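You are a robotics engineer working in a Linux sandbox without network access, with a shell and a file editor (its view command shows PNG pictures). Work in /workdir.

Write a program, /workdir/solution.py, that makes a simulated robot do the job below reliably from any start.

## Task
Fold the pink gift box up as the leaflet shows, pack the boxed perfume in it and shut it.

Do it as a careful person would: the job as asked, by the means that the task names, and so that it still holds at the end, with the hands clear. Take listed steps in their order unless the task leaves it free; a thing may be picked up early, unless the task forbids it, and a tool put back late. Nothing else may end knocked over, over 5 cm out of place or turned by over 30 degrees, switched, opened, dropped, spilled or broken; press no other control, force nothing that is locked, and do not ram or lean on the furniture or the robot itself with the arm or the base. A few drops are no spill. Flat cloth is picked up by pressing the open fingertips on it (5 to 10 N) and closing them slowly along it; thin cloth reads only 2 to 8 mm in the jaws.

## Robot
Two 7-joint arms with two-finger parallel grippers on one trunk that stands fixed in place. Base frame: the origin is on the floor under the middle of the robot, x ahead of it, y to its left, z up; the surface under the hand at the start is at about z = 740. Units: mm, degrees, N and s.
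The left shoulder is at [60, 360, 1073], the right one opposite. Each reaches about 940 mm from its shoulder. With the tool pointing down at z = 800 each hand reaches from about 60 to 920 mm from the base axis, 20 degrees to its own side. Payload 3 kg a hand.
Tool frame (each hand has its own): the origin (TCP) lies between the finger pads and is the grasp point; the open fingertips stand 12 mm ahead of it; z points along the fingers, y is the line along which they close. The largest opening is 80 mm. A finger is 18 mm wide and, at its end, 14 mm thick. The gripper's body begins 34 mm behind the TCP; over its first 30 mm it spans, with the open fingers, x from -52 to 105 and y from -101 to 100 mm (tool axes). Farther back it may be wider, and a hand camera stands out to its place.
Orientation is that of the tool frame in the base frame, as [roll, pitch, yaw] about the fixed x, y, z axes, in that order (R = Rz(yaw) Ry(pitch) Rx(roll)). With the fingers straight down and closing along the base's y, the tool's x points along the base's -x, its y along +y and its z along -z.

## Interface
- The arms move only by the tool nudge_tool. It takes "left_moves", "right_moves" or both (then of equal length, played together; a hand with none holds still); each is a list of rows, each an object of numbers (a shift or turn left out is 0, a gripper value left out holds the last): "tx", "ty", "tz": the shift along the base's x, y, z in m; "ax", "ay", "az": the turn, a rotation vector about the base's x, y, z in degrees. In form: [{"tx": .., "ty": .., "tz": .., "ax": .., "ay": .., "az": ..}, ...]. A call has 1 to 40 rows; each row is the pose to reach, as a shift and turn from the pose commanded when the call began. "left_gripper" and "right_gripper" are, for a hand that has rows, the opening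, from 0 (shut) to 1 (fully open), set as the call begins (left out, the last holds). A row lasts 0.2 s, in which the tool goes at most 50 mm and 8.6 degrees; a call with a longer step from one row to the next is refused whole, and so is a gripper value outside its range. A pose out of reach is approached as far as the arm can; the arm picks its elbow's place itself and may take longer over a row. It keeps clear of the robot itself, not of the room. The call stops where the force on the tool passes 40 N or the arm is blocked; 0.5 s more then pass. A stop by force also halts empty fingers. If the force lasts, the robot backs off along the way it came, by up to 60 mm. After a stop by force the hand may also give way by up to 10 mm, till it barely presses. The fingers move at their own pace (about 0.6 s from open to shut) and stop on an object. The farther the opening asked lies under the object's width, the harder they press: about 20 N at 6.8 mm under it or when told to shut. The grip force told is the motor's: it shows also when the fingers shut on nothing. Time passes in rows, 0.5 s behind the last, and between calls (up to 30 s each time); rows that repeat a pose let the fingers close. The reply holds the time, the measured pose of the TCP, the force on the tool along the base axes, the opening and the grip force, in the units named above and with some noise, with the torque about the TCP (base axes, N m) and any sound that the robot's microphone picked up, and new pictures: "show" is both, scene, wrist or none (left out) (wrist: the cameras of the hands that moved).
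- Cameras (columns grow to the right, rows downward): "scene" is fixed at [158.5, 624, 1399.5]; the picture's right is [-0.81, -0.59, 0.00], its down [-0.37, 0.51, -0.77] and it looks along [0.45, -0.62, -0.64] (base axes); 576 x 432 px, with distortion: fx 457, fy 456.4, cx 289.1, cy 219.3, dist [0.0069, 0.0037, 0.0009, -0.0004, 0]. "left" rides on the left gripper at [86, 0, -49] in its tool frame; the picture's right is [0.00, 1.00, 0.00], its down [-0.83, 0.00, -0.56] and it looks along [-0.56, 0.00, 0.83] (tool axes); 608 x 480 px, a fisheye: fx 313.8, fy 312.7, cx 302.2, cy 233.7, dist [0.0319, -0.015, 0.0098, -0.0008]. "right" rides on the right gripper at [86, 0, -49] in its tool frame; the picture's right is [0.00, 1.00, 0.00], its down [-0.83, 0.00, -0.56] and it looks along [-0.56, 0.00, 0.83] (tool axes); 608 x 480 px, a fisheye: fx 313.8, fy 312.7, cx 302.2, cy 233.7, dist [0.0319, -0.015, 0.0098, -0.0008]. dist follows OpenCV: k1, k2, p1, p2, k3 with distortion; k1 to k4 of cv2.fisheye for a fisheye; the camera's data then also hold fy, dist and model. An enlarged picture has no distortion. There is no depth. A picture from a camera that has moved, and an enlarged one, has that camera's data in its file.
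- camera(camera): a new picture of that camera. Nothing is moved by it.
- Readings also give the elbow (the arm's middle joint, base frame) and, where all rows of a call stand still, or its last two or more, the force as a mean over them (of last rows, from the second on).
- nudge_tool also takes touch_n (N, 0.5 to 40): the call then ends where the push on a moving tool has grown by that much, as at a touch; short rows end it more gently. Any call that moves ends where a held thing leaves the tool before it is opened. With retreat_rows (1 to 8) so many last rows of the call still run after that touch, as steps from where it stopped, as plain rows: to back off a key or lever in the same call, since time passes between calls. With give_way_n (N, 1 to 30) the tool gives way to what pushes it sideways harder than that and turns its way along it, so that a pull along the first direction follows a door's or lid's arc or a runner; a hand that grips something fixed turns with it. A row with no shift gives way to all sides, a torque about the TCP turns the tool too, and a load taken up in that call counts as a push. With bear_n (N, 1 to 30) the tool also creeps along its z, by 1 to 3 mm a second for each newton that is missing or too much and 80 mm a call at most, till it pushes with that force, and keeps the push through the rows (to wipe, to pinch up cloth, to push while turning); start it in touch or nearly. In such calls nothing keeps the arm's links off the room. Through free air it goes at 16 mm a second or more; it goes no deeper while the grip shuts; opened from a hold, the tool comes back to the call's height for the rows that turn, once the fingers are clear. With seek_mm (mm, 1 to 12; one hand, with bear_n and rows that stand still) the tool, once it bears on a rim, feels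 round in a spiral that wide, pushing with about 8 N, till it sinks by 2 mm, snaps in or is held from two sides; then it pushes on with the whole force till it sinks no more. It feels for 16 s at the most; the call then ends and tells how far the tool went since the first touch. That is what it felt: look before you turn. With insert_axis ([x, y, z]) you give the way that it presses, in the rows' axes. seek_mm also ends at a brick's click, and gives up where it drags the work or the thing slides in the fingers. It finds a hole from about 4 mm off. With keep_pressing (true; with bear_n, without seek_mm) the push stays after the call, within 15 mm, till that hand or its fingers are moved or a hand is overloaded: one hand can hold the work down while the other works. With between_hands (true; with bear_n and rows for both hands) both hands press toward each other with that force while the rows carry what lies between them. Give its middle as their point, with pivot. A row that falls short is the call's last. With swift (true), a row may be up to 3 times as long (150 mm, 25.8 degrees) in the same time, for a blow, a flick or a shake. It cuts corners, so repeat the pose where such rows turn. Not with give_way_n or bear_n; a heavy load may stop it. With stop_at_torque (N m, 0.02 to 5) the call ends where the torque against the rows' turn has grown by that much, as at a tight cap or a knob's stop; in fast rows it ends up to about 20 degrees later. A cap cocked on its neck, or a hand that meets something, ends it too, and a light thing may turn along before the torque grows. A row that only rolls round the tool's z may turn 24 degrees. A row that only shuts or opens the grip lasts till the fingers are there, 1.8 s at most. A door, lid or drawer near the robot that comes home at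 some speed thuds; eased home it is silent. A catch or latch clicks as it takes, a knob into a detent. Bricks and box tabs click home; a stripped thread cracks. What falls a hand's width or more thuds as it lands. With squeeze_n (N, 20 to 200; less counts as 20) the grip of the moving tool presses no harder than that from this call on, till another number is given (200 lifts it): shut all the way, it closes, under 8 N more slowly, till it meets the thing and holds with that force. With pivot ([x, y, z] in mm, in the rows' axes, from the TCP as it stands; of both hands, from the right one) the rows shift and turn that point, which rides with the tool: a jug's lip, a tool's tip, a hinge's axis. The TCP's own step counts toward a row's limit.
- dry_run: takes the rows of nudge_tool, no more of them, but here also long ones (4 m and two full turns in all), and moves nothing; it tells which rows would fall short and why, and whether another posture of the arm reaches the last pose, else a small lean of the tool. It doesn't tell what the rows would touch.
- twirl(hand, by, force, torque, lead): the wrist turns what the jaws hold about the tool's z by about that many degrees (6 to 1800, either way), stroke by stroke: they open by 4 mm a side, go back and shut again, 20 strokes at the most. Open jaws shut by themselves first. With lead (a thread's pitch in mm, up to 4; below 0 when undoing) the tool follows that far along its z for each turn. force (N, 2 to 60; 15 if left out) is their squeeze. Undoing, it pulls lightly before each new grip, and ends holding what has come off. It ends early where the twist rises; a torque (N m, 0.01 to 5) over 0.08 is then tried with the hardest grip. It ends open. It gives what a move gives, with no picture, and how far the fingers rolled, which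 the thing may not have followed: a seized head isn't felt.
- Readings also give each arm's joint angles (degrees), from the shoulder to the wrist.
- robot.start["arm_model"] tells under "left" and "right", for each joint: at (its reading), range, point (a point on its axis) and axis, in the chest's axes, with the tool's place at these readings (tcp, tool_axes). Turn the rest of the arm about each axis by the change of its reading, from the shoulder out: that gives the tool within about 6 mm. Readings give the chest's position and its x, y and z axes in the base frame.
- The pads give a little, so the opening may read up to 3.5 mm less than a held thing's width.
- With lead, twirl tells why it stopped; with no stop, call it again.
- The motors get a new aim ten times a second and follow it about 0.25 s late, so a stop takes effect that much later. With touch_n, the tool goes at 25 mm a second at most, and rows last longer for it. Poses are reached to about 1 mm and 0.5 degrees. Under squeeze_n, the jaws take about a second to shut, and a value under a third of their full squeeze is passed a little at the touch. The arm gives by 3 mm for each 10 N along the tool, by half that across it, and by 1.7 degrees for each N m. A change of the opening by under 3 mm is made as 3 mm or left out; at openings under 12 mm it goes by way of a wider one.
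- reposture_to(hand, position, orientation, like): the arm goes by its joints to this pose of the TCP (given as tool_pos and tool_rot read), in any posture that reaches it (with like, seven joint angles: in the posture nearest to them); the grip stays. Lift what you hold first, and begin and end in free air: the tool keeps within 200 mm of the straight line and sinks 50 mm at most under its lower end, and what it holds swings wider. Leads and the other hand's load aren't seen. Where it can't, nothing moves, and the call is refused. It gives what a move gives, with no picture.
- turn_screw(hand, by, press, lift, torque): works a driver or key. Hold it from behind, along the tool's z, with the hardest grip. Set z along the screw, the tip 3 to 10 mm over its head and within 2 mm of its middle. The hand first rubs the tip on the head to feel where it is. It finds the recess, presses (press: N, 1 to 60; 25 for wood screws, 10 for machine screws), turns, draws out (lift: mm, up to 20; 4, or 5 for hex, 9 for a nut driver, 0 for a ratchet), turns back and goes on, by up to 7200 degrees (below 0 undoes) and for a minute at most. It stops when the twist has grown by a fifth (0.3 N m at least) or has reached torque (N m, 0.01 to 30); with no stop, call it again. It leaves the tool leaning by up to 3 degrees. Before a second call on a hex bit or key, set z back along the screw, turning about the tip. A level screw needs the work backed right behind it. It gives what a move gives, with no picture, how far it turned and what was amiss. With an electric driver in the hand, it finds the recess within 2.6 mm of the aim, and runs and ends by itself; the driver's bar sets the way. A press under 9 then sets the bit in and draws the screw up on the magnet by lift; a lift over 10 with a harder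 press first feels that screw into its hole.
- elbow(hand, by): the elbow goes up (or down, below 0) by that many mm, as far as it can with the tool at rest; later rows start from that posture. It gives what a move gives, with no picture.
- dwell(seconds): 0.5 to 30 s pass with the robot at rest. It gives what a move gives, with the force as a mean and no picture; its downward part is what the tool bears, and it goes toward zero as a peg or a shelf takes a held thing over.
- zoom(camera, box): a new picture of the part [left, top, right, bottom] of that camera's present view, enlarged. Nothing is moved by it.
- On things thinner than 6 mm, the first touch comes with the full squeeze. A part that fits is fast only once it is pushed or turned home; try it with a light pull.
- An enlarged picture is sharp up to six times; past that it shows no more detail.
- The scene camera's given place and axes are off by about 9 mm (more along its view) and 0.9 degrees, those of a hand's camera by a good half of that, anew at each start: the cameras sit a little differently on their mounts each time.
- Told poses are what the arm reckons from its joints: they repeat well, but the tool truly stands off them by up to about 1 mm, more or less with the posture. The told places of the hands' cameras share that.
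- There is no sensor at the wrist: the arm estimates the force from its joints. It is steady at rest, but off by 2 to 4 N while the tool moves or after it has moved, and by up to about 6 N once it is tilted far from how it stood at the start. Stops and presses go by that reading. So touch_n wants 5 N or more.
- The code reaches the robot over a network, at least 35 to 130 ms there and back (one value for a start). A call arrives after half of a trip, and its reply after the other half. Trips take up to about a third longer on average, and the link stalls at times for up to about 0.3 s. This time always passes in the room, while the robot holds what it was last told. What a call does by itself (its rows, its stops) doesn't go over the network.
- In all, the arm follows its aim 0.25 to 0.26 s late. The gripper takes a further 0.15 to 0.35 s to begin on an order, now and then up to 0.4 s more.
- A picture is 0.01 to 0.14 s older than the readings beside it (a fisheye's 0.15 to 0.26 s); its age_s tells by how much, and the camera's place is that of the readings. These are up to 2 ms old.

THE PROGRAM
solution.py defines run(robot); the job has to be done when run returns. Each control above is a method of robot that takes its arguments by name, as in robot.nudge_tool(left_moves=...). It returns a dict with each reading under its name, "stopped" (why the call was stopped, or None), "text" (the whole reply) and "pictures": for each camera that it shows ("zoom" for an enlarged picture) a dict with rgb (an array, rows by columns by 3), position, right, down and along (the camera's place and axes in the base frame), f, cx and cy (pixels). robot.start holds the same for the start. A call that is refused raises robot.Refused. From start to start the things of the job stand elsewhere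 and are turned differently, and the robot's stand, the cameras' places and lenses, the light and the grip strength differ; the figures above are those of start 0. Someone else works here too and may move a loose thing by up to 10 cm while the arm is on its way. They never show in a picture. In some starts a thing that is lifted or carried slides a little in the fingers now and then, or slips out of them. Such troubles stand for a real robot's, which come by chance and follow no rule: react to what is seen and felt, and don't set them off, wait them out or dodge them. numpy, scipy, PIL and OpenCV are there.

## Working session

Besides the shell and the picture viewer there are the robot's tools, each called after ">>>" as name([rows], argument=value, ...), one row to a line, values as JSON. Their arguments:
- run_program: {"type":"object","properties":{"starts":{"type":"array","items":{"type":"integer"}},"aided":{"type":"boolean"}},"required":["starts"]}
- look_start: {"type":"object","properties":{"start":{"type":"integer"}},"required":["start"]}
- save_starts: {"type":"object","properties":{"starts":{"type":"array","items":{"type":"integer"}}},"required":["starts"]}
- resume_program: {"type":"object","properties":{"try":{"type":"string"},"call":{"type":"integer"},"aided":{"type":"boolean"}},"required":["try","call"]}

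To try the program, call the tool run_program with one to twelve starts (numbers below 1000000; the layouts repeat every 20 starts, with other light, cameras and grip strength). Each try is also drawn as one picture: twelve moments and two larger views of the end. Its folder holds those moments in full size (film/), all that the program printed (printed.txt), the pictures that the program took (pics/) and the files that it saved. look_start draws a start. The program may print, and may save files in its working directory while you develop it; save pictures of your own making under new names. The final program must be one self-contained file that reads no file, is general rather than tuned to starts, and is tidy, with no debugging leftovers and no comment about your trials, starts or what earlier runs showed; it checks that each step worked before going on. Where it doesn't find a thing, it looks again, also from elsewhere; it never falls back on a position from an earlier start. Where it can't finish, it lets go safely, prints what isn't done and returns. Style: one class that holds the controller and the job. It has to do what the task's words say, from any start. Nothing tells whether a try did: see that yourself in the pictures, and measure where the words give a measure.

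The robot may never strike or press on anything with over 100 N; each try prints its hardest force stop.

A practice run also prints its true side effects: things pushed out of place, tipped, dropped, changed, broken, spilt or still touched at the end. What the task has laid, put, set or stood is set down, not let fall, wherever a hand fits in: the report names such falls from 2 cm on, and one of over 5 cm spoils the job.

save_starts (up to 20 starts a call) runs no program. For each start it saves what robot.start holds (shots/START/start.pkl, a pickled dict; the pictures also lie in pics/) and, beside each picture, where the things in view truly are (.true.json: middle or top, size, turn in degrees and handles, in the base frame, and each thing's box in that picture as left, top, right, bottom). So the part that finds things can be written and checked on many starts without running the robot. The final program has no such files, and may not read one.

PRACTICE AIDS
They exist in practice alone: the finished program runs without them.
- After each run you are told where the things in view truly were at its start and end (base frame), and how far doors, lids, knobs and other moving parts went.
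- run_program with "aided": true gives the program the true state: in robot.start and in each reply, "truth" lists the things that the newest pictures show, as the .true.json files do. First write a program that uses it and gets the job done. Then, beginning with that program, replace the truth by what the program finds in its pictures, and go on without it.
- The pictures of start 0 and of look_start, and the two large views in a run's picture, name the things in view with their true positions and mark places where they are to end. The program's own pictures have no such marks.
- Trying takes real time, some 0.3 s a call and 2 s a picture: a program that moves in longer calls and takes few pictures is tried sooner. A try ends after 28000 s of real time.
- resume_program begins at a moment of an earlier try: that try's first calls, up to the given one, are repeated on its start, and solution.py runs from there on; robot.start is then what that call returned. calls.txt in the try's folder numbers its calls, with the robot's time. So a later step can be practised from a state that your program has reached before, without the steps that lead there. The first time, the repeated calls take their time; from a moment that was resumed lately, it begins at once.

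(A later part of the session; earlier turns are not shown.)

```bash
cd /workdir && sed -n 276,296p src/b_job.py && cat src/x1.py && cat sim/full.py tools/mont.py tools/ortho.py && ls runs | tail -20 && cat runs/041_start1/log.txt | cut -c1-200 | head -60
```

```text
            return self.at([side * u, 0, z], hand(), (0, side * (opening / 2 + BACK), TIP))

        self.go(side, [push(100, 102, 0), push(130, 102, 0)])
        self.go(side, [self.aim[side]] * 3 + [push(89, 105)], 48)
        self.go(side, [push(WALL_X + 1.5 * cos(angle) - along * sin(angle), RIM + along * cos(angle) + 1.5 * sin(angle))
                       for angle, along in zip(range(15, 91, 15), (47, 48, 49, 50, 51, 51))])
        self.wait(2)
        self.go(side, [push(37.3, 50)])

    def right_side_wall(self, side, tilt):
        """Takes up again a side wall that has been rolled and has sprung back."""
        ready = [self.tipped_out(side, self.astride(side, 48, z), tilt) for z in (85, 50)]
        self.fly(side, [self.above(ready[0], 130), ready[0]], 48)
        self.go(side, [self.tipped_out(side, self.astride(side, 48, 50), angle) for angle in np.linspace(tilt, 0, 7)], step=12)

    def lock_side_wall(self, side):
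        """The jaws bring the inner wall's tabs over their slots and the palm presses them home."""
        self.go(side, [self.astride(side, 40, z) for z in (50, 50, 50, 50, 40, 30, 21)], 40)
        for opening in (32, 24, 17):
            self.go(side, [self.astride(side, opening, 21)] * 3, opening)
        self.clicks = 0

def run(robot):
    c=Dev(robot);c.stepname='x';c.look(SIDES);c.look(SIDES)
    c.fly(LEFT,[(np.array([470,430,1000.]),c.aim[LEFT][1])])
    sg=1
    for name,op,lean,tow,z,v,opt in (('shut10',0,0,0,0,5,{}),('shut4',0,0,0,1.8,5,{}),('shut20',0,0,0,-3,5,{}),('open10',80,0,0,0,5,{}),('open4',80,0,0,1.8,5,{}),('fast10',0,0,0,0,17,{}),('edge',0,25,-90,0,5,{}),('edge',0,25,-90,0,5,{}),('bear6',0,0,0,1.5,5,dict(bear_n=6))):
        R=hand(-90+(SQUARE-c.place[2]),lean,tow+(SQUARE-c.place[2]));t=(EDGE*(lean>0),0,TIP)
        c.fly(RIGHT,[c.at([0,40,30],R,t)]*2,op);c.look([RIGHT]);p0=c.place.copy()
        c.go(RIGHT,[c.at([0,40,h],R,t) for h in (15,8,4,z,z,z)]);f0=c.reading['right_wrist_force']
        p,a=c.aim[RIGHT];F=[]
        try:
            c.go(RIGHT,[(p+[0,-50*sg,0],a)],step=v,**opt);F=c.reading['right_wrist_force']
        except InterruptedError as e: print(str(e)[:80])
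        c.fly(RIGHT,[c.shifted(RIGHT,z=10),c.shifted(RIGHT,z=35)],check=False);c.look([RIGHT])
        print(name,sg,fm(c.place-p0),'F',fm(f0),'->',fm(F));sg=-sg
import sys,os;sys.path.insert(0,'/workdir/sim')
from go import *
n=int(sys.argv[1]);os.makedirs(f'/tmp/mock{n}',exist_ok=True);os.chdir(f'/tmp/mock{n}')
m=Mock(n,mu_finger=0.6,lo=-130)
nt=m.nudge_tool
def nudge(**k):
    r=nt(**k)
    for h in('left','right'):
        a=m.angles()
        if k.get('bear_n',0)>25 and h+'_moves' in k and a[h+' outer wall']>85 and a[h+' wall top']+a[h+' inner wall']>165 and h not in done:
            m.lock(h);r['heard']='click';done.append(h)
            for w in (('front wall','back wall') if len(done)==2 else ('back wall',)): m.m.joint(w).range[:]=np.radians([88,90.5])
    return r
done=[];m.nudge_tool=nudge
g=code(*['src/'+f for f in('a_head.py','b_job.py','c_move.py','d_see.py','dbg.py')]);g['Dev'].STOP=sys.argv[2] if len(sys.argv)>2 else None
try: g['run'](m)
finally: pickle.dump((m.frames,m.arm),open('fr.pkl','wb'))
import pickle,sys,numpy as np,cv2
def mont(ims,cols,scale=1.0):
    ims=[cv2.resize(i,None,fx=scale,fy=scale,interpolation=cv2.INTER_AREA) if scale!=1 else i for i in ims]
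    h=max(i.shape[0] for i in ims);w=max(i.shape[1] for i in ims)
    rows=(len(ims)+cols-1)//cols
    o=np.zeros((rows*h,cols*w,3),np.uint8)
    for k,i in enumerate(ims):
        r,c=divmod(k,cols);o[r*h:r*h+i.shape[0],c*w:c*w+i.shape[1]]=i
    return o
if __name__=='__main__':
    for cam in ['scene','left','right']:
        ims=[]
        for s in range(20):
            d=pickle.load(open(f'shots/{s}/start.pkl','rb'))
            im=d['pictures'][cam]['rgb'][:,:,::-1].copy()
            cv2.putText(im,str(s),(10,40),0,1.3,(0,255,255),3)
            ims.append(im)
        cv2.imwrite(f'view/all_{cam}.png',mont(ims,5,0.66))
import sys,json,glob,numpy as np,cv2
sys.path.insert(0,'/workdir/exp')
from lib import *
def load(f):
    p=json.load(open(f[:-4]+'.json'));p['rgb']=cv2.imread(f)[:,:,::-1];return p
def ortho(pics,o,R,x0,x1,y0,y1,ppm,z=2.8):
    xs=np.arange(x0,x1,1/ppm);ys=np.arange(y1,y0,-1/ppm)
    X,Y=np.meshgrid(xs,ys);P=np.stack([X,Y,0*X+z],-1).reshape(-1,3)@R.T+o
    out=np.zeros(X.shape+(3,),np.float32);best=np.full(X.shape,-1e9)
    for p in pics:
        uv=project(p,P).astype(np.float32).reshape(*X.shape,2);h,w=p['rgb'].shape[:2]
        m=np.minimum(np.minimum(uv[...,0],w-1-uv[...,0]),np.minimum(uv[...,1],h-1-uv[...,1]))
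        im=cv2.remap(np.ascontiguousarray(p['rgb']),uv[...,0],uv[...,1],cv2.INTER_CUBIC)
        k=(m>best)&(m>0);out[k]=im[k];best[k]=m[k]
    return out.astype(np.uint8)
if __name__=='__main__':
    pics=[load(f) for f in sorted(glob.glob('runs/003_start0/pics/*zoom.png'))]
    im=ortho(pics,A([532.22,153.25,740]),rz(-79.64),-230,230,-130,290,4)[:,:,::-1].copy()
    cv2.imwrite('view/ortho_raw.png',im)
    for x in range(-220,230,20):
        cv2.line(im,((x+230)*4,0),((x+230)*4,12),(0,255,255),1);cv2.putText(im,str(x),((x+230)*4-14,26),0,0.4,(0,255,255),1)
    for y in range(-120,290,20):
        cv2.line(im,(0,(290-y)*4),(12,(290-y)*4),(0,255,255),1);cv2.putText(im,str(y),(14,(290-y)*4+4),0,0.4,(0,255,255),1)
    cv2.imwrite('view/ortho.png',im)
031_start0
032_start0
033_start0
034_start0
035_start0
036_start0
037_start0
037_start11
038_start0
038_start13
038_start17
039_start0
039_start13
039_start17
040_start13
041_start1
041_start6
041_start9
042_start24
042_start9
## survey 0
[1] views:832 t=3 L p=-181,-30,330 o=80 F=0,-1,-1 R p=220,-30,330 o=80 F=-1,-1,-0 |  | d=-197,-24,2
[4] swing:786 t=7 L p=-181,-29,331 o=80 F=0,1,-2 q=-86,42,112,128,-30,86,33 asked=-86,42,112,128,-30,86,33 |  | d=-197,-24,2
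[5] swing:786 t=11 R p=220,-29,330 o=80 F=1,-1,-1 q=-68,40,105,123,-28,83,52 asked=-68,41,105,123,-29,83,53 |  | d=-197,-24,2
[6] views:832 t=14 L p=-132,33,220 o=80 F=-1,0,-0 R p=266,22,220 o=80 F=-0,-1,-1 |  | d=0,0,0
[9] views:832 t=17 L p=-83,13,150 o=80 F=-0,-0,-1 R p=218,4,150 o=80 F=1,-2,1 |  | d=-0,-0,0
   q l -92,56,90,145,-70,62,33 sw=56 r -18,48,68,115,-55,58,63 sw=44 place 476,267,-88
## park_perfume 0
[12] grasp_perfume:603 t=20 R p=305,42,142 o=76 F=-0,-1,0 |  | d=0,0,0
[14] grasp_perfume:608 t=22 R p=304,41,18 o=76 F=0,-1,1 |  | d=0,0,0
[15] grasp_perfume:609 t=25 R p=305,42,18 o=45 F=-0,-0,0 |  | d=0,0,0
[16] park_perfume:146 t=28 R p=563,44,28 o=45 F=-0,-1,0 |  | d=0,0,0
[17] park_perfume:147 t=29 R p=563,45,18 o=45 F=0,-0,-1 |  | d=0,0,0
[18] park_perfume:148 t=31 R p=563,45,18 o=70 F=0,-0,-0 |  | d=0,0,0
[19] park_perfume:149 t=32 R p=563,44,148 o=70 F=0,-1,-0 |  | d=0,0,0
   q l -92,56,90,145,-70,62,33 sw=56 r -75,49,82,136,-63,57,-40 sw=49 place 476,267,-88
## square_blank 0
[21] square_blank:159 t=35 L p=-290,8,240 o=80 F=1,-0,0 |  | d=0,0,0
[22] square_blank:160 t=38 R p=-0,30,143 o=80 F=0,-0,1 |  | d=0,0,0
[25] press:523 t=41 R p=-1,30,16 o=80 F=2,-2,7 |  | d=-1,0,-0
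[26] press:524 t=43 R p=-1,30,15 o=80 F=3,-3,13 bear=14 |  | d=-1,0,-0
[27] drag:537 t=46 R p=192,18,15 o=79 F=-7,-1,18 |  | d=145,-11,1
[28] release:593 t=48 R p=0,30,87 o=80 F=-0,-0,-1 |  | d=-49,-1,3
[29] square_blank:159 t=51 L p=-290,0,240 o=80 F=1,-0,0 |  | d=-49,-1,3
[30] square_blank:160 t=52 R p=0,30,141 o=80 F=-0,-1,0 |  | d=-49,-1,3
[33] square_blank:159 t=54 L p=-288,14,240 o=80 F=-0,-2,1 |  | d=0,0,0
[34] square_blank:160 t=55 R p=-0,30,142 o=80 F=0,-1,0 |  | d=-0,0,-0
[37] press:523 t=57 R p=-0,30,15 o=80 F=2,-1,7 |  | d=-0,0,0
[38] press:524 t=59 R p=-1,30,15 o=80 F=4,-3,14 bear=14 |  | d=-0,0,0
[39] drag:537 t=61 R p=47,29,15 o=79 F=-5,-0,12 |  | d=33,-1,-1
[40] release:593 t=63 R p=0,29,89 o=80 F=-0,-0,-1 |  | d=-14,-0,2
[41] square_blank:159 t=64 L p=-290,1,239 o=80 F=-0,-1,-1 |  | d=-14,-0,2
[42] square_blank:160 t=65 R p=-0,31,142 o=80 F=-0,-1,-0 |  | d=-14,-0,2
   q l -101,64,106,146,-62,77,-30 sw=65 r -6,42,56,110,-44,53,72 sw=34 place 469,84,-88
## lift_walls 0
[45] tip_blank_up:188 t=68 L p=-170,200,142 o=30 F=-1,-1,-1 R p=10,-86,82 o=80 F=1,0,0 |  | d=0,0,0
[46] press:523 t=70 R p=10,-86,15 o=80 F=5,-2,13 |  | d=-0,-0,-0
[47] press:524 t=72 R p=10,-86,15 o=80 F=9,-4,24 bear=24 |  | d=-0,-0,-0
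[48] tip_blank_up:192 t=74 L p=-112,232,13 o=29 F=-1,-1,6 R F=9,-4,24 |  | d=-0,0,-0
[49] tip_blank_up:194 t=76 L p=-95,233,14 o=29 F=-5,2,2 R F=7,-3,23 |  | d=1,1,-1
[50] tip_blank_up:197 t=79 L p=-91,26,287 o=28 F=-7,1,-2 R F=7,1,24 | F=69 B=7 TUCK=-6 | d=6,2,-4 tilt=69
[51] tip_blank_up:198 t=83 L p=-91,25,287 o=28 F=-7,1,-2 R p=10,-83,16 o=80 F=6,0,25 | F=69 B=7 TUCK=-6 | d=6,2,-4 tilt=69
[52] tip_blank_up:199 t=86 L p=-129,203,139 o=30 F=1,-1,-0 R F=5,2,26 | F=19 lo=3 ro=3 | d=5,3,-4 tilt=19
[53] tip_blank_up:200 t=88 L p=-207,199,181 o=80 F=1,0,-0 R F=5,2,23 | F=19 lo=3 ro=3 | d=5,3,-4 tilt=19
[55] lift_back_wall:213 t=90 L p=-32,239,108 o=80 F=0,-1,-1 R F=4,2,22 | F=19 lo=3 ro=3 | d=-0,-0,-0 tilt=19
[56] release:593 t=92 R p=11,-88,86 o=80 F=1,-1,-1 | F=29 | d=-0,-4,1 tilt=15
[57] press:523 t=94 R p=29,-18,17 o=80 F=3,-2,14 | F=29 B=14 LID=11 | d=-1,-5,1
[58] press:524 t=96 R p=29,-18,17 o=80 F=5,-2,19 bear=20 | F=29 B=14 LID=11 | d=-1,-5,1
[59] lift_back_wall:216 t=98 L p=-32,30,218 o=80 F=2,2,1 R F=6,-3,21 | F=29 B=93 LID=10 | d=-1,-5,1
[60] lift_back_wall:217 t=101 L p=-32,30,218 o=80 F=0,2,0 R p=29,-18,17 o=80 F=5,-2,20 | F=29 B=94 LID=9 | d=-1,-5,1
[61] lift_back_wall:218 t=104 L p=-135,212,149 o=80 F=1,-0,-1 R F=4,-3,20 | F=29 B=46 | d=-1,-5,1
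[62] release:593 t=106 R p=30,-19,89 o=80 F=1,-1,-0 | F=29 B=46 | d=-1,-6,1
[63] stand_by:767 t=109 L p=-201,-20,232 o=80 F=0,1,1 R p=201,-20,232 o=80 F=-1,-0,-1 |  | d=-1,-5,1
   q l -97,48,109,148,-52,63,-17 sw=47 r -69,35,102,141,-42,56,-1 sw=36 place 466,80,-90
## bring_to_work_place 0
[66] hold_panel:544 t=112 R p=189,-0,111 o=65 F=-0,-1,0 | F=29 B=46 | d=0,-0,0
[67] press:523 t=114 R p=184,0,15 o=65 F=4,-4,15 | F=29 B=46 | d=0,-0,-0
[68] press:524 t=116 R p=184,0,15 o=65 F=5,-5,21 bear=22 | F=29 B=46 | d=0,-0,-0
[70] drag:537 t=118 R p=191,34,15 o=64 F=-1,-10,20 | F=29 B=44 | d=6,23,1
[71] release:593 t=120 R p=185,1,88 o=65 F=-0,1,1 | F=29 B=44 | d=-2,-9,1
```

View /workdir/start0/pics/000_scene.png

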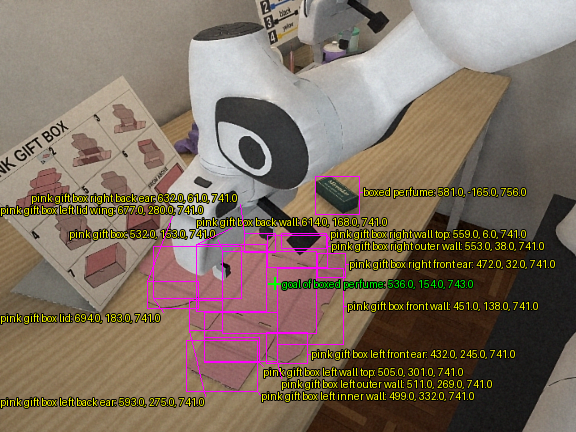

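```bash
cd /workdir && grep -h STOP runs/041_start*/log.txt runs/039*/log.txt | cut -c1-260; for s in 1 9; do echo; grep -n "lock_side_wall\|## fold_side\|raise_back" runs/041_start$s/log.txt | cut -c1-230; done
```

```text
[215] lock_side_wall:396 t=393 L p=-85,1,33 o=17 F=1,1,-1 R F=3,-2,14 STOP stopped in row 3 (left hand): the held thing left the tool; the comman | B=88 lt=70 rt=88 li=109 ri=92 | d=0,1,-0
[273] grasp_perfume:608 t=501 L F=2,2,2 R p=369,47,43 o=76 F=-1,-1,4 STOP stopped in row 5 (right hand):  at 60 N  | LID=-55 TUCK=74 lt=95 rt=87 li=85 ri=92 lw=94 | d=-1,1,0
[79] drag:537 t=113 R p=1,34,15 o=80 F=0,-0,2 STOP stopped in row 8 (right hand):  at 40 N  |  | d=0,-0,-0
[91] drag:537 t=129 R p=1,33,15 o=80 F=1,-1,2 STOP stopped in row 8 (right hand):  at 40 N  |  | d=0,0,-0
[27] drag:537 t=40 R p=45,26,15 o=80 F=-1,-0,4 STOP stopped in row 5 (right hand):  at 40 N  |  | d=28,-3,-0
[183] lock_side_wall:396 t=330 L F=-2,-0,16 R p=82,-0,33 o=17 F=-0,-1,2 STOP stopped in row 3 (right hand): the held thing left the tool; the comma | B=80 lfe=84 lbe=82 rt=67 ri=102 | d=-1,0,0
[304] tuck_lid:512 t=542 L F=2,3,20 R p=0,-36,93 o=40 F=1,2,3 STOP stopped in row 4 (right hand): the held thing left the tool; the comma | LID=71 TUCK=103 lt=95 rt=88 li=85 lw=101 rw=92 | d=0,-1,-1
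[180] roll_side_wall:391 t=329 L F=0,0,-1 R p=83,-1,29 o=18 F=-2,0,2 bear=29 STOP stopped in row 4 (right hand):  at 40 N  | B=82 lfe=84 lbe=82 rt=69 ri=102 | d=-0,-0,-1
[206] roll_side_wall:386 t=369 L F=-2,-0,1 R p=68,1,73 o=40 F=2,-2,8 STOP stopped in row 6 (right hand):  at 64 N  | B=79 lfe=84 rfe=86 lbe=82 rbe=87 ro=55 rt=51 ri=65 | d=-1,2,0
[232] roll_side_wall:386 t=408 L F=-0,1,2 R p=69,1,74 o=40 F=2,-2,6 STOP stopped in row 7 (right hand):  at 58 N  | B=78 lfe=84 rfe=86 lbe=82 rbe=88 ro=52 rt=52 ri=64 | d=-1,1,0
[44] press:511 t=67 R p=29,-18,18 o=80 F=1,-0,7 bear=20 STOP stopped in row 2 (right hand):  at 40 N  | F=29 B=15 LID=10 | d=-0,-4,1 tilt=3

108:[117] raise_back_wall:328 t=222 L F=-5,-4,23 R p=30,160,197 o=0 F=0,0,0 | F=79 B=70 lfe=84 lbe=83 rbe=-4 | d=0,0,0
109:[118] raise_back_wall:329 t=224 L F=-5,-4,23 R p=31,39,206 o=0 F=-0,1,0 | F=79 B=93 LID=7 lfe=84 rfe=-4 lbe=83 rbe=-4 | d=-0,-0,0
110:[119] raise_back_wall:330 t=226 L p=-184,-1,15 o=66 F=-4,-4,23 R p=31,39,206 o=0 F=-0,0,1 | F=79 B=93 LID=7 lfe=84 rfe=-4 lbe=83 rbe=-4 | d=-0,-0,0
111:[120] raise_back_wall:331 t=229 L F=-5,-4,23 R p=191,90,271 o=0 F=-0,-0,1 | F=79 B=82 lfe=84 lbe=83 rbe=-4 | d=-0,-0,-0
132:## fold_side_wall(1,) 0
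133:[141] raise_back_wall:328 t=275 L F=-5,-4,23 R p=30,165,195 o=0 F=-1,-1,0 | F=78 B=68 lfe=84 rfe=85 lbe=83 rbe=82 | d=0,0,0
134:[142] raise_back_wall:329 t=277 L F=-5,-4,23 R p=31,38,206 o=0 F=0,-0,-0 | F=78 B=93 LID=7 lfe=84 rfe=85 lbe=83 rbe=82 | d=-0,0,0
135:[143] raise_back_wall:330 t=280 L p=-184,-1,15 o=66 F=-5,-4,23 R p=31,38,206 o=0 F=0,-0,-1 | F=78 B=93 LID=7 lfe=84 rfe=85 lbe=83 rbe=82 | d=-0,0,0
136:[144] raise_back_wall:331 t=282 L F=-6,-4,23 R p=190,89,272 o=0 F=-1,-0,-0 | F=78 B=83 lfe=84 rfe=85 lbe=83 rbe=82 | d=-0,0,0
154:[166] lock_side_wall:394 t=318 L F=-1,1,14 R p=70,0,32 o=40 F=-0,0,2 | B=79 lfe=84 lbe=83 rbe=93 rt=66 ri=79 | d=-0,-0,0
155:[167] lock_side_wall:396 t=319 L F=-1,1,14 R p=74,1,32 o=32 F=1,0,1 | B=79 lfe=84 lbe=83 rt=65 ri=88 | d=-0,-0,0
156:[168] lock_side_wall:396 t=320 L F=-1,1,14 R p=78,-0,32 o=24 F=-0,-2,1 | B=79 lfe=84 lbe=83 rt=64 ri=97 | d=-0,-0,-0
157:[169] lock_side_wall:396 t=321 L F=-1,1,14 R p=81,0,33 o=18 F=-1,-2,-0 | B=79 lfe=84 lbe=83 rt=62 ri=106 | d=-0,0,-0
158:[170] lock_side_wall:399 t=322 L F=0,1,14 R p=83,-1,33 o=17 F=-4,-2,-3 | B=80 lfe=84 lbe=83 rt=62 ri=109 | d=0,-0,-0
159:[171] lock_side_wall:400 t=324 L F=-1,1,14 R p=85,0,32 o=9 F=0,0,-1 | B=81 lfe=84 lbe=83 rt=61 ri=118 | d=0,0,-0
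160:[172] lock_side_wall:401 t=326 L F=-2,1,13 R p=85,1,30 o=9 F=3,-2,10 | B=81 lfe=84 lbe=83 rt=61 ri=118 | d=0,0,-0
161:[173] lock_side_wall:402 t=328 L F=-1,1,16 R p=85,1,30 o=9 F=6,-4,20 bear=20 | B=82 lfe=84 lbe=83 rt=65 ri=114 | d=0,0,-0
162:[174] lock_side_wall:399 t=328 L F=-2,0,16 R p=85,1,30 o=9 F=3,-0,12 | B=82 lfe=84 lbe=83 rt=65 ri=114 | d=0,0,-0
163:[175] lock_side_wall:400 t=330 L F=-1,1,16 R p=85,1,30 o=9 F=3,0,12 | B=82 lfe=84 lbe=83 rt=66 ri=114 | d=0,0,-0
164:[176] lock_side_wall:401 t=331 L F=-2,1,16 R p=85,1,30 o=9 F=7,-3,27 | B=82 lfe=84 lbe=83 rt=66 ri=114 | d=0,0,-0
165:[177] lock_side_wall:402 t=333 L F=-2,1,16 R p=85,1,30 o=9 F=7,-3,27 bear=27 | B=82 lfe=84 lbe=83 rt=66 ri=114 | d=0,0,-0
166:[178] lock_side_wall:399 t=334 L F=-2,1,16 R p=85,1,30 o=9 F=3,1,19 | B=82 lfe=84 lbe=83 rt=66 ri=114 | d=0,0,-0
167:[179] lock_side_wall:400 t=336 L F=-1,1,14 R p=85,1,30 o=9 F=1,-3,0 | B=82 lfe=84 lbe=83 rt=66 ri=114 | d=0,-0,0
168:[180] lock_side_wall:401 t=337 L F=-1,2,16 R p=85,1,29 o=10 F=8,-3,32 | B=82 lfe=84 lbe=83 rt=72 ri=107 | d=0,-0,0
169:[181] lock_side_wall:402 t=339 L F=-1,2,16 R p=85,1,28 o=10 F=7,-2,29 bear=29 | B=83 lfe=84 lbe=83 rt=79 ri=100 | d=-0,0,0
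170:[182] lock_side_wall:399 t=340 L F=-2,0,16 R p=85,1,28 o=9 F=3,3,14 HEARD click, click | B=83 lfe=84 lbe=83 rt=80 ri=100 | d=0,-0,0
171:[183] lock_side_wall:400 t=342 L F=-1,1,16 R p=85,1,28 o=9 F=2,3,15 | B=88 lfe=84 lbe=83 rt=80 ri=100 | d=-0,0,0
172:[184] lock_side_wall:401 t=343 L F=-1,2,16 R p=85,1,28 o=9 F=6,1,32 | B=88 lfe=84 lbe=83 rt=80 ri=100 | d=-0,-0,-0
173:[185] lock_side_wall:402 t=345 L F=-1,2,16 R p=85,1,28 o=9 F=6,1,30 bear=29 | B=88 lfe=84 lbe=83 rt=80 ri=100 | d=-0,-0,-0
174:[186] lock_side_wall:405 t=347 L F=-0,1,14 R p=85,0,28 o=13 F=-0,-0,1 | B=88 lfe=84 lbe=83 rt=79 ri=100 | d=0,-0,0
175:[187] lock_side_wall:406 t=349 L F=-0,2,16 R p=83,1,27 o=14 F=3,-5,25 bear=25 | B=88 lfe=84 lbe=83 | d=0,-0,0
176:[188] lock_side_wall:407 t=352 L F=0,1,14 R p=83,2,27 o=24 F=1,-2,3 | B=88 lfe=84 lbe=83 rt=88 ri=92 | d=0,-0,0
177:[189] lock_side_wall:408 t=353 L F=-1,1,14 R p=144,-19,146 o=24 F=-1,-1,-0 | B=88 lfe=84 lbe=83 rt=88 ri=92 | d=0,0,-0
180:## fold_side_wall(-1,) 0
198:[212] lock_side_wall:394 t=389 L p=-70,0,33 o=40 F=1,0,1 R F=2,-3,15 | B=88 lt=99 rt=88 li=42 ri=92 | d=0,1,-1
199:[213] lock_side_wall:396 t=390 L p=-74,0,33 o=32 F=2,1,1 R F=2,-2,15 | B=88 lt=99 rt=88 li=50 ri=92 | d=-0,1,-1
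200:[214] lock_side_wall:396 t=392 L p=-78,1,32 o=24 F=3,1,0 R F=2,-3,14 | B=88 lt=99 rt=88 li=60 ri=92 | d=0,1,-0
201:[215] lock_side_wall:396 t=393 L p=-85,1,33 o=17 F=1,1,-1 R F=3,-2,14 STOP stopped in row 3 (left hand): the held thing left the tool; the comman | B=88 lt=70 rt=88 li=109 ri=92 | d=0,1,-0
202:[216] lock_side_wall:399 t=394 L p=-85,1,33 o=17 F=1,1,-1 R F=2,-2,14 | B=88 lt=70 rt=88 li=109 ri=92 | d=0,1,-0
203:[217] lock_side_wall:400 t=396 L p=-86,0,33 o=9 F=-2,1,0 R F=3,0,15 | B=88 lt=74 rt=88 li=106 ri=92 | d=0,1,-0
204:[218] lock_side_wall:401 t=397 L p=-86,0,29 o=9 F=-2,0,5 R F=2,1,14 HEARD click, click | lt=81 rt=88 li=99 ri=92 | d=0,1,-0
205:[219] lock_side_wall:402 t=399 L p=-85,1,27 o=10 F=-5,-2,22 R F=3,1,14 bear=20 | rt=88 ri=92 | d=0,1,-0
206:[220] lock_side_wall:405 t=401 L p=-85,1,27 o=13 F=0,-0,1 R F=3,0,15 | rt=88 ri=92 | d=0,1,-0
207:[221] lock_side_wall:406 t=403 L p=-84,1,27 o=13 F=-3,-6,24 R F=2,1,15 bear=25 | rt=88 ri=92 | d=0,1,-0
208:[222] lock_side_wall:407 t=406 L p=-84,1,27 o=24 F=-0,0,-0 R F=3,-0,15 | rt=88 ri=92 | d=-0,1,-0
209:[223] lock_side_wall:408 t=408 L p=-145,-20,147 o=24 F=1,0,0 R F=4,0,15 | rt=88 ri=92 | d=-0,1,-0

121:[131] raise_back_wall:328 t=231 L F=-4,-6,23 R p=30,166,195 o=0 F=1,-0,1 | F=79 B=68 lfe=84 lbe=82 rbe=-6 | d=-0,0,0
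122:[132] raise_back_wall:329 t=233 L F=-3,-5,22 R p=30,39,206 o=0 F=2,-1,2 | F=79 B=93 LID=7 lfe=84 rfe=-4 lbe=82 rbe=-6 | d=-0,0,0
123:[133] raise_back_wall:330 t=236 L p=-184,0,15 o=66 F=-4,-6,23 R p=30,38,207 o=0 F=2,-1,2 | F=79 B=93 LID=7 lfe=84 rfe=-4 lbe=82 rbe=-6 | d=-0,0,0
124:[134] raise_back_wall:331 t=238 L F=-4,-6,22 R p=189,89,272 o=0 F=-1,-1,2 | F=79 B=83 lfe=84 lbe=82 rbe=-6 | d=-0,0,0
145:## fold_side_wall(1,) 0
146:[155] raise_back_wall:328 t=284 L F=-4,-7,23 R p=30,163,196 o=0 F=2,-2,1 | F=78 B=69 lfe=84 rfe=85 lbe=82 rbe=82 | d=0,0,0
147:[156] raise_back_wall:329 t=285 L F=-4,-6,22 R p=30,40,207 o=0 F=1,-3,3 | F=78 B=93 LID=7 lfe=84 rfe=85 lbe=82 rbe=82 | d=-0,-0,-0
148:[157] raise_back_wall:330 t=288 L p=-184,-0,15 o=66 F=-4,-6,23 R p=30,39,207 o=0 F=1,-2,3 | F=78 B=93 LID=7 lfe=84 rfe=85 lbe=82 rbe=82 | d=-0,-0,-0
149:[158] raise_back_wall:331 t=291 L F=-2,-6,19 R p=190,91,272 o=0 F=-1,-2,0 | F=78 B=83 lfe=84 rfe=85 lbe=82 rbe=82 | d=-0,0,0
167:[180] lock_side_wall:394 t=326 L F=-2,-1,16 R p=70,0,34 o=39 F=2,1,5 | B=80 lfe=84 lbe=82 rbe=94 rt=69 ri=74 | d=-1,0,0
168:[181] lock_side_wall:396 t=327 L F=-2,-0,16 R p=74,-0,33 o=31 F=1,-1,4 | B=80 lfe=84 lbe=82 rbe=92 rt=68 ri=84 | d=-1,0,0
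169:[182] lock_side_wall:396 t=328 L F=-2,-1,16 R p=78,0,33 o=25 F=2,-1,3 | B=80 lfe=84 lbe=82 rt=68 ri=92 | d=-1,0,0
170:[183] lock_side_wall:396 t=330 L F=-2,-0,16 R p=82,-0,33 o=17 F=-0,-1,2 STOP stopped in row 3 (right hand): the held thing left the tool; the comma | B=80 lfe=84 lbe=82 rt=67 ri=102 | d=-1,0,0
171:[184] lock_side_wall:399 t=330 L F=-2,-0,16 R p=83,-0,33 o=16 F=-3,-2,3 | B=80 lfe=84 lbe=82 rt=67 ri=105 | d=-1,-0,-0
172:[185] lock_side_wall:400 t=332 L F=-1,0,16 R p=85,-0,33 o=9 F=-1,-5,5 | B=81 lfe=84 lbe=82 rt=67 ri=113 | d=-0,-0,-0
173:[186] lock_side_wall:401 t=333 L F=-2,0,16 R p=85,0,32 o=9 F=3,-4,15 | B=82 lfe=84 lbe=82 rt=66 ri=114 | d=-0,-0,-0
174:[187] lock_side_wall:402 t=336 L F=-1,0,16 R p=85,1,29 o=9 F=4,-3,18 bear=20 | B=82 lfe=84 lbe=82 rt=67 ri=113 | d=-0,-0,-0
175:[188] lock_side_wall:399 t=336 L F=-1,-0,16 R p=85,1,29 o=9 F=-0,2,8 | B=82 lfe=84 lbe=82 rt=67 ri=113 | d=-0,-0,-0
176:[189] lock_side_wall:400 t=338 L F=-1,-0,16 R p=85,1,29 o=9 F=1,-1,8 | B=82 lfe=84 lbe=82 rt=67 ri=113 | d=-0,-0,-0
177:[190] lock_side_wall:401 t=340 L F=-1,1,15 R p=85,1,29 o=9 F=5,-5,24 | B=82 lfe=84 lbe=82 rt=67 ri=113 | d=-0,-0,-0
178:[191] lock_side_wall:402 t=342 L F=-1,1,15 R p=85,1,29 o=9 F=6,-5,27 bear=27 | B=82 lfe=84 lbe=82 rt=68 ri=112 | d=-0,-0,-0
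179:[192] lock_side_wall:399 t=343 L F=-2,0,16 R p=85,1,29 o=9 F=2,-1,17 | B=82 lfe=84 lbe=82 rt=69 ri=111 | d=-0,-0,-0
180:[193] lock_side_wall:400 t=345 L F=-1,-0,16 R p=85,1,29 o=9 F=-0,-0,2 | B=82 lfe=84 lbe=82 rt=69 ri=111 | d=-0,-0,-0
181:[194] lock_side_wall:401 t=346 L F=-1,1,15 R p=85,1,28 o=10 F=5,-2,29 | B=82 lfe=84 lbe=82 rt=74 ri=106 | d=-0,-0,-0
182:[195] lock_side_wall:402 t=348 L F=-1,0,15 R p=85,1,28 o=10 F=5,-3,30 bear=29 HEARD click, click | B=85 lfe=84 lbe=82 rt=80 ri=100 | d=-0,-0,-0
183:[196] lock_side_wall:405 t=350 L F=-1,2,16 R p=85,1,28 o=14 F=1,-0,2 | B=88 lfe=84 lbe=82 rt=80 ri=99 | d=-1,1,-0
184:[197] lock_side_wall:406 t=352 L F=-1,3,15 R p=83,1,26 o=14 F=8,-7,25 bear=25 | B=88 lfe=84 lbe=82 | d=-1,1,-0
185:[198] lock_side_wall:407 t=354 L F=-1,2,15 R p=83,2,27 o=24 F=2,-2,6 | B=88 lfe=84 lbe=82 rt=88 | d=-1,1,-0
186:[199] lock_side_wall:408 t=356 L F=-2,1,15 R p=146,-19,146 o=24 F=1,-0,1 | B=88 lfe=84 lbe=82 rt=88 | d=-1,1,-0
189:## fold_side_wall(-1,) 0
207:[222] lock_side_wall:394 t=392 L p=-70,-0,33 o=40 F=1,-0,3 R F=1,3,17 | B=88 lt=99 rt=88 li=43 | d=0,1,-1
208:[223] lock_side_wall:396 t=394 L p=-74,-0,34 o=32 F=1,1,1 R F=1,3,16 | B=88 lt=99 rt=88 li=50 | d=0,1,-0
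209:[224] lock_side_wall:396 t=395 L p=-78,-0,33 o=25 F=3,-1,1 R F=1,3,15 | B=88 lt=99 rt=88 li=60 | d=-0,1,-0
210:[225] lock_side_wall:396 t=396 L p=-81,-1,33 o=20 F=4,-2,1 R F=0,3,15 | B=88 lt=86 rt=88 li=80 | d=-0,0,0
211:[226] lock_side_wall:399 t=397 L p=-83,-1,34 o=19 F=9,-1,0 R F=-3,3,15 | B=88 lt=84 rt=88 li=83 | d=-2,0,0
212:[227] lock_side_wall:400 t=398 L p=-87,-0,33 o=10 F=-2,-1,2 R F=-3,2,15 | B=88 lt=76 rt=88 li=104 | d=-1,0,-0
213:[228] lock_side_wall:401 t=400 L p=-86,0,29 o=10 F=-2,2,5 R F=-3,3,15 HEARD click, click | lt=81 rt=88 li=99 | d=-1,0,-0
214:[229] lock_side_wall:402 t=402 L p=-86,1,27 o=10 F=-6,-4,21 R F=-3,3,15 bear=20 | rt=88 | d=-1,0,-0
215:[230] lock_side_wall:405 t=404 L p=-86,1,27 o=12 F=0,-0,-0 R F=-1,-1,16 | rt=88 | d=-1,-0,-0
216:[231] lock_side_wall:406 t=406 L p=-85,1,27 o=12 F=-3,-5,24 R F=-2,1,15 bear=25 | rt=88 | d=-1,0,-0
217:[232] lock_side_wall:407 t=408 L p=-85,2,27 o=24 F=0,-2,4 R F=-2,0,16 | rt=88 | d=-1,-0,-0
218:[233] lock_side_wall:408 t=409 L p=-147,-19,148 o=24 F=1,-0,-0 R F=-1,0,15 | rt=88 | d=-1,-0,-0
```

```bash
cd /workdir && ls runs/041_start1 && grep -n "left the tool" -r runs/041_start9/*.txt runs/03[0-7]*/printed.txt | cut -c1-500 | head -5; sed -n 1,5p runs/041_start1/calls.txt | cut -c1-300; grep -n "^   q\|^##" runs/041_start9/log.txt | cut -c1-150; grep -n "elbow\|by=\|asked" runs/041_start9/log.txt | cut -c1-200
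```

```text
calls.txt
film
film.png
log.txt
looks.pkl
pics
printed.txt
solution.py
runs/041_start9/log.txt:170:[183] lock_side_wall:396 t=330 L F=-2,-0,16 R p=82,-0,33 o=17 F=-0,-1,2 STOP stopped in row 3 (right hand): the held thing left the tool; the comma | B=80 lfe=84 lbe=82 rt=67 ri=102 | d=-1,0,0
runs/041_start9/log.txt:290:[304] tuck_lid:512 t=542 L F=2,3,20 R p=0,-36,93 o=40 F=1,2,3 STOP stopped in row 4 (right hand): the held thing left the tool; the comma | LID=71 TUCK=103 lt=95 rt=88 li=85 lw=101 rw=92 | d=0,-1,-1
runs/032_start0/printed.txt:19:[13] lean t=428 R p=-0,-35,118 e=0.0,0.0,0.0 F=-0,-1,3 o=46 STOP stopped in row 3 (right hand): the held thing left the tool | B=88 LID=28 TUCK=93 lw=92 rw=95 | 478,112,741 -89 0
runs/032_start0/printed.txt:27:[19] off t=437 R p=-1,-76,163 e=0.0,0.0,0.0 F=1,1,-0 o=69 STOP stopped in row 2 (right hand): the held thing left the tool | B=91 LID=20 TUCK=64 lw=92 rw=95 | 445,114,741 -99 0
1 2.9 s nudge_tool
2 3.0 s camera
3 3.1 s camera
4 7.3 s reposture_to
5 11.0 s reposture_to
1:## survey 0
7:   q l -78,54,82,132,-65,61,30 sw=53 r -15,54,65,103,-55,62,56 sw=47 place 587,192,-88
8:## park_perfume 0
16:   q l -78,54,82,132,-65,61,30 sw=53 r -76,49,83,137,-63,57,-39 sw=48 place 587,192,-88
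17:## square_blank 0
26:   q l -89,59,96,130,-62,74,-24 sw=61 r -27,47,74,105,-50,68,-4 sw=46 place 587,192,-88
27:## FAILED
28:## square_blank 1
45:   q l -82,59,95,126,-62,76,-34 sw=62 r -0,52,50,89,-44,61,61 sw=37 place 580,84,-88
46:## lift_walls 0
65:   q l -75,35,88,129,-43,58,-28 sw=37 r -48,33,79,122,-39,58,-11 sw=33 place 579,80,-91
66:## bring_to_work_place 0
74:   q l -87,35,100,139,-42,57,-23 sw=36 r -58,46,92,129,-52,65,-2 sw=48 place 545,71,-92
75:## fold_front_wall 0
85:   q l -84,32,97,136,-40,56,-27 sw=33 r -35,62,60,120,-77,52,-15 sw=52 place 548,70,-92
86:## fold_back_wall 0
94:   q l -80,45,96,134,-52,64,-20 sw=46 r -35,62,60,120,-77,52,-16 sw=52 place 546,71,-92
95:## fold_back_ear(-1,) 0
105:   q l -78,59,98,133,-62,74,-14 sw=61 r -35,62,60,120,-77,51,-16 sw=52 place 546,71,-92
106:## fold_front_ear(-1,) 0
114:   q l -78,58,97,133,-61,74,-14 sw=60 r -35,62,60,120,-76,51,-16 sw=51 place 546,71,-92
115:## fold_back_ear(1,) 0
135:   q l -60,70,67,127,-86,60,-30 sw=62 r -56,58,94,127,-61,74,5 sw=60 place 546,71,-92
136:## fold_front_ear(1,) 0
144:   q l -60,70,67,126,-86,60,-30 sw=62 r -56,58,94,127,-62,75,5 sw=61 place 547,71,-92
145:## fold_side_wall(1,) 0
188:   q l -58,75,66,134,-84,39,-26 sw=68 r -56,57,94,127,-61,74,5 sw=59 place 548,72,-93
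189:## fold_side_wall(-1,) 0
220:   q l -80,47,96,134,-54,65,-19 sw=49 r -34,77,65,121,-89,37,-4 sw=67 place 548,73,-93
221:## fold_wing(-1,) 0
233:   q l -57,30,41,124,54,77,39 sw=20 r -34,76,65,121,-88,37,-4 sw=67 place 549,72,-93
234:## fold_wing(1,) 0
252:   q l -40,50,42,124,62,54,26 sw=33 r -63,34,66,137,68,52,35 sw=31 place 548,73,-93
253:## fold_flap 0
267:   q l -40,50,42,124,62,54,27 sw=33 r -57,45,91,128,-51,65,1 sw=46 place 548,73,-93
268:## pack_perfume 0
278:   q l -40,50,42,124,62,54,26 sw=33 r -35,54,86,114,-58,73,11 sw=56 place 548,74,-93
279:## shut_lid 0
298:   q l -55,30,40,122,53,79,38 sw=19 r -56,51,93,128,-57,70,4 sw=53 place 555,75,-90
3:[4] swing:786 t=6 L p=-180,-30,330 o=80 F=-0,-0,-1 q=-86,42,112,128,-30,86,33 asked=-86,42,112,128,-30,86,33 |  | d=-122,87,2
4:[5] swing:786 t=9 R p=220,-30,330 o=80 F=-0,-1,1 q=-68,40,105,123,-28,83,52 asked=-68,41,105,123,-29,84,53 |  | d=-122,87,2
73:[85] stand_by:771 t=133 R p=200,-20,232 o=80 F=2,-1,1 by=-53 q=-58,46,92,129,-52,65,-2 |  | d=-1,10,-2
93:[105] stand_by:771 t=179 L p=-200,-19,232 o=80 F=-1,-0,0 R p=183,1,15 o=66 F=4,-3,21 by=-55 q=-80,45,96,134,-52,64,-20 | F=84 B=83 lfe=-4 rfe=-4 rbe=-6 | d=-1,-2,1
223:[237] swing:786 t=417 L p=-250,-20,302 o=80 F=1,3,0 R p=53,-53,44 o=3 F=-1,-1,16 q=-62,13,44,127,60,90,43 asked=-65,13,48,128,60,89,43 | rt=88 | d=0,0,0
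242:[256] swing:786 t=452 L p=-91,-8,71 o=59 F=2,2,21 R p=250,-20,302 o=80 F=-1,3,4 q=-94,13,96,141,78,68,43 asked=-96,10,98,141,79,70,42 | lt=95 rt=88 li=85 lw=95 | d=-0,-0,-0
255:[268] swing:786 t=476 L p=-91,-8,71 o=59 F=3,1,19 R p=250,-20,302 o=80 F=2,-0,3 q=-79,30,107,131,-32,63,-15 asked=-80,29,108,131,-31,63,-16 | lt=95 rt=88 li=85 lw=95 rw=92 | d=0,0,0
266:[279] stand_by:771 t=499 L p=-91,-8,71 o=59 F=1,1,21 R p=200,-20,232 o=80 F=1,-1,1 by=-77 q=-57,45,91,128,-51,65,1 | LID=-55 TUCK=74 lt=95 rt=88 li=85 lw=93 | d=-0,-0,-0
```

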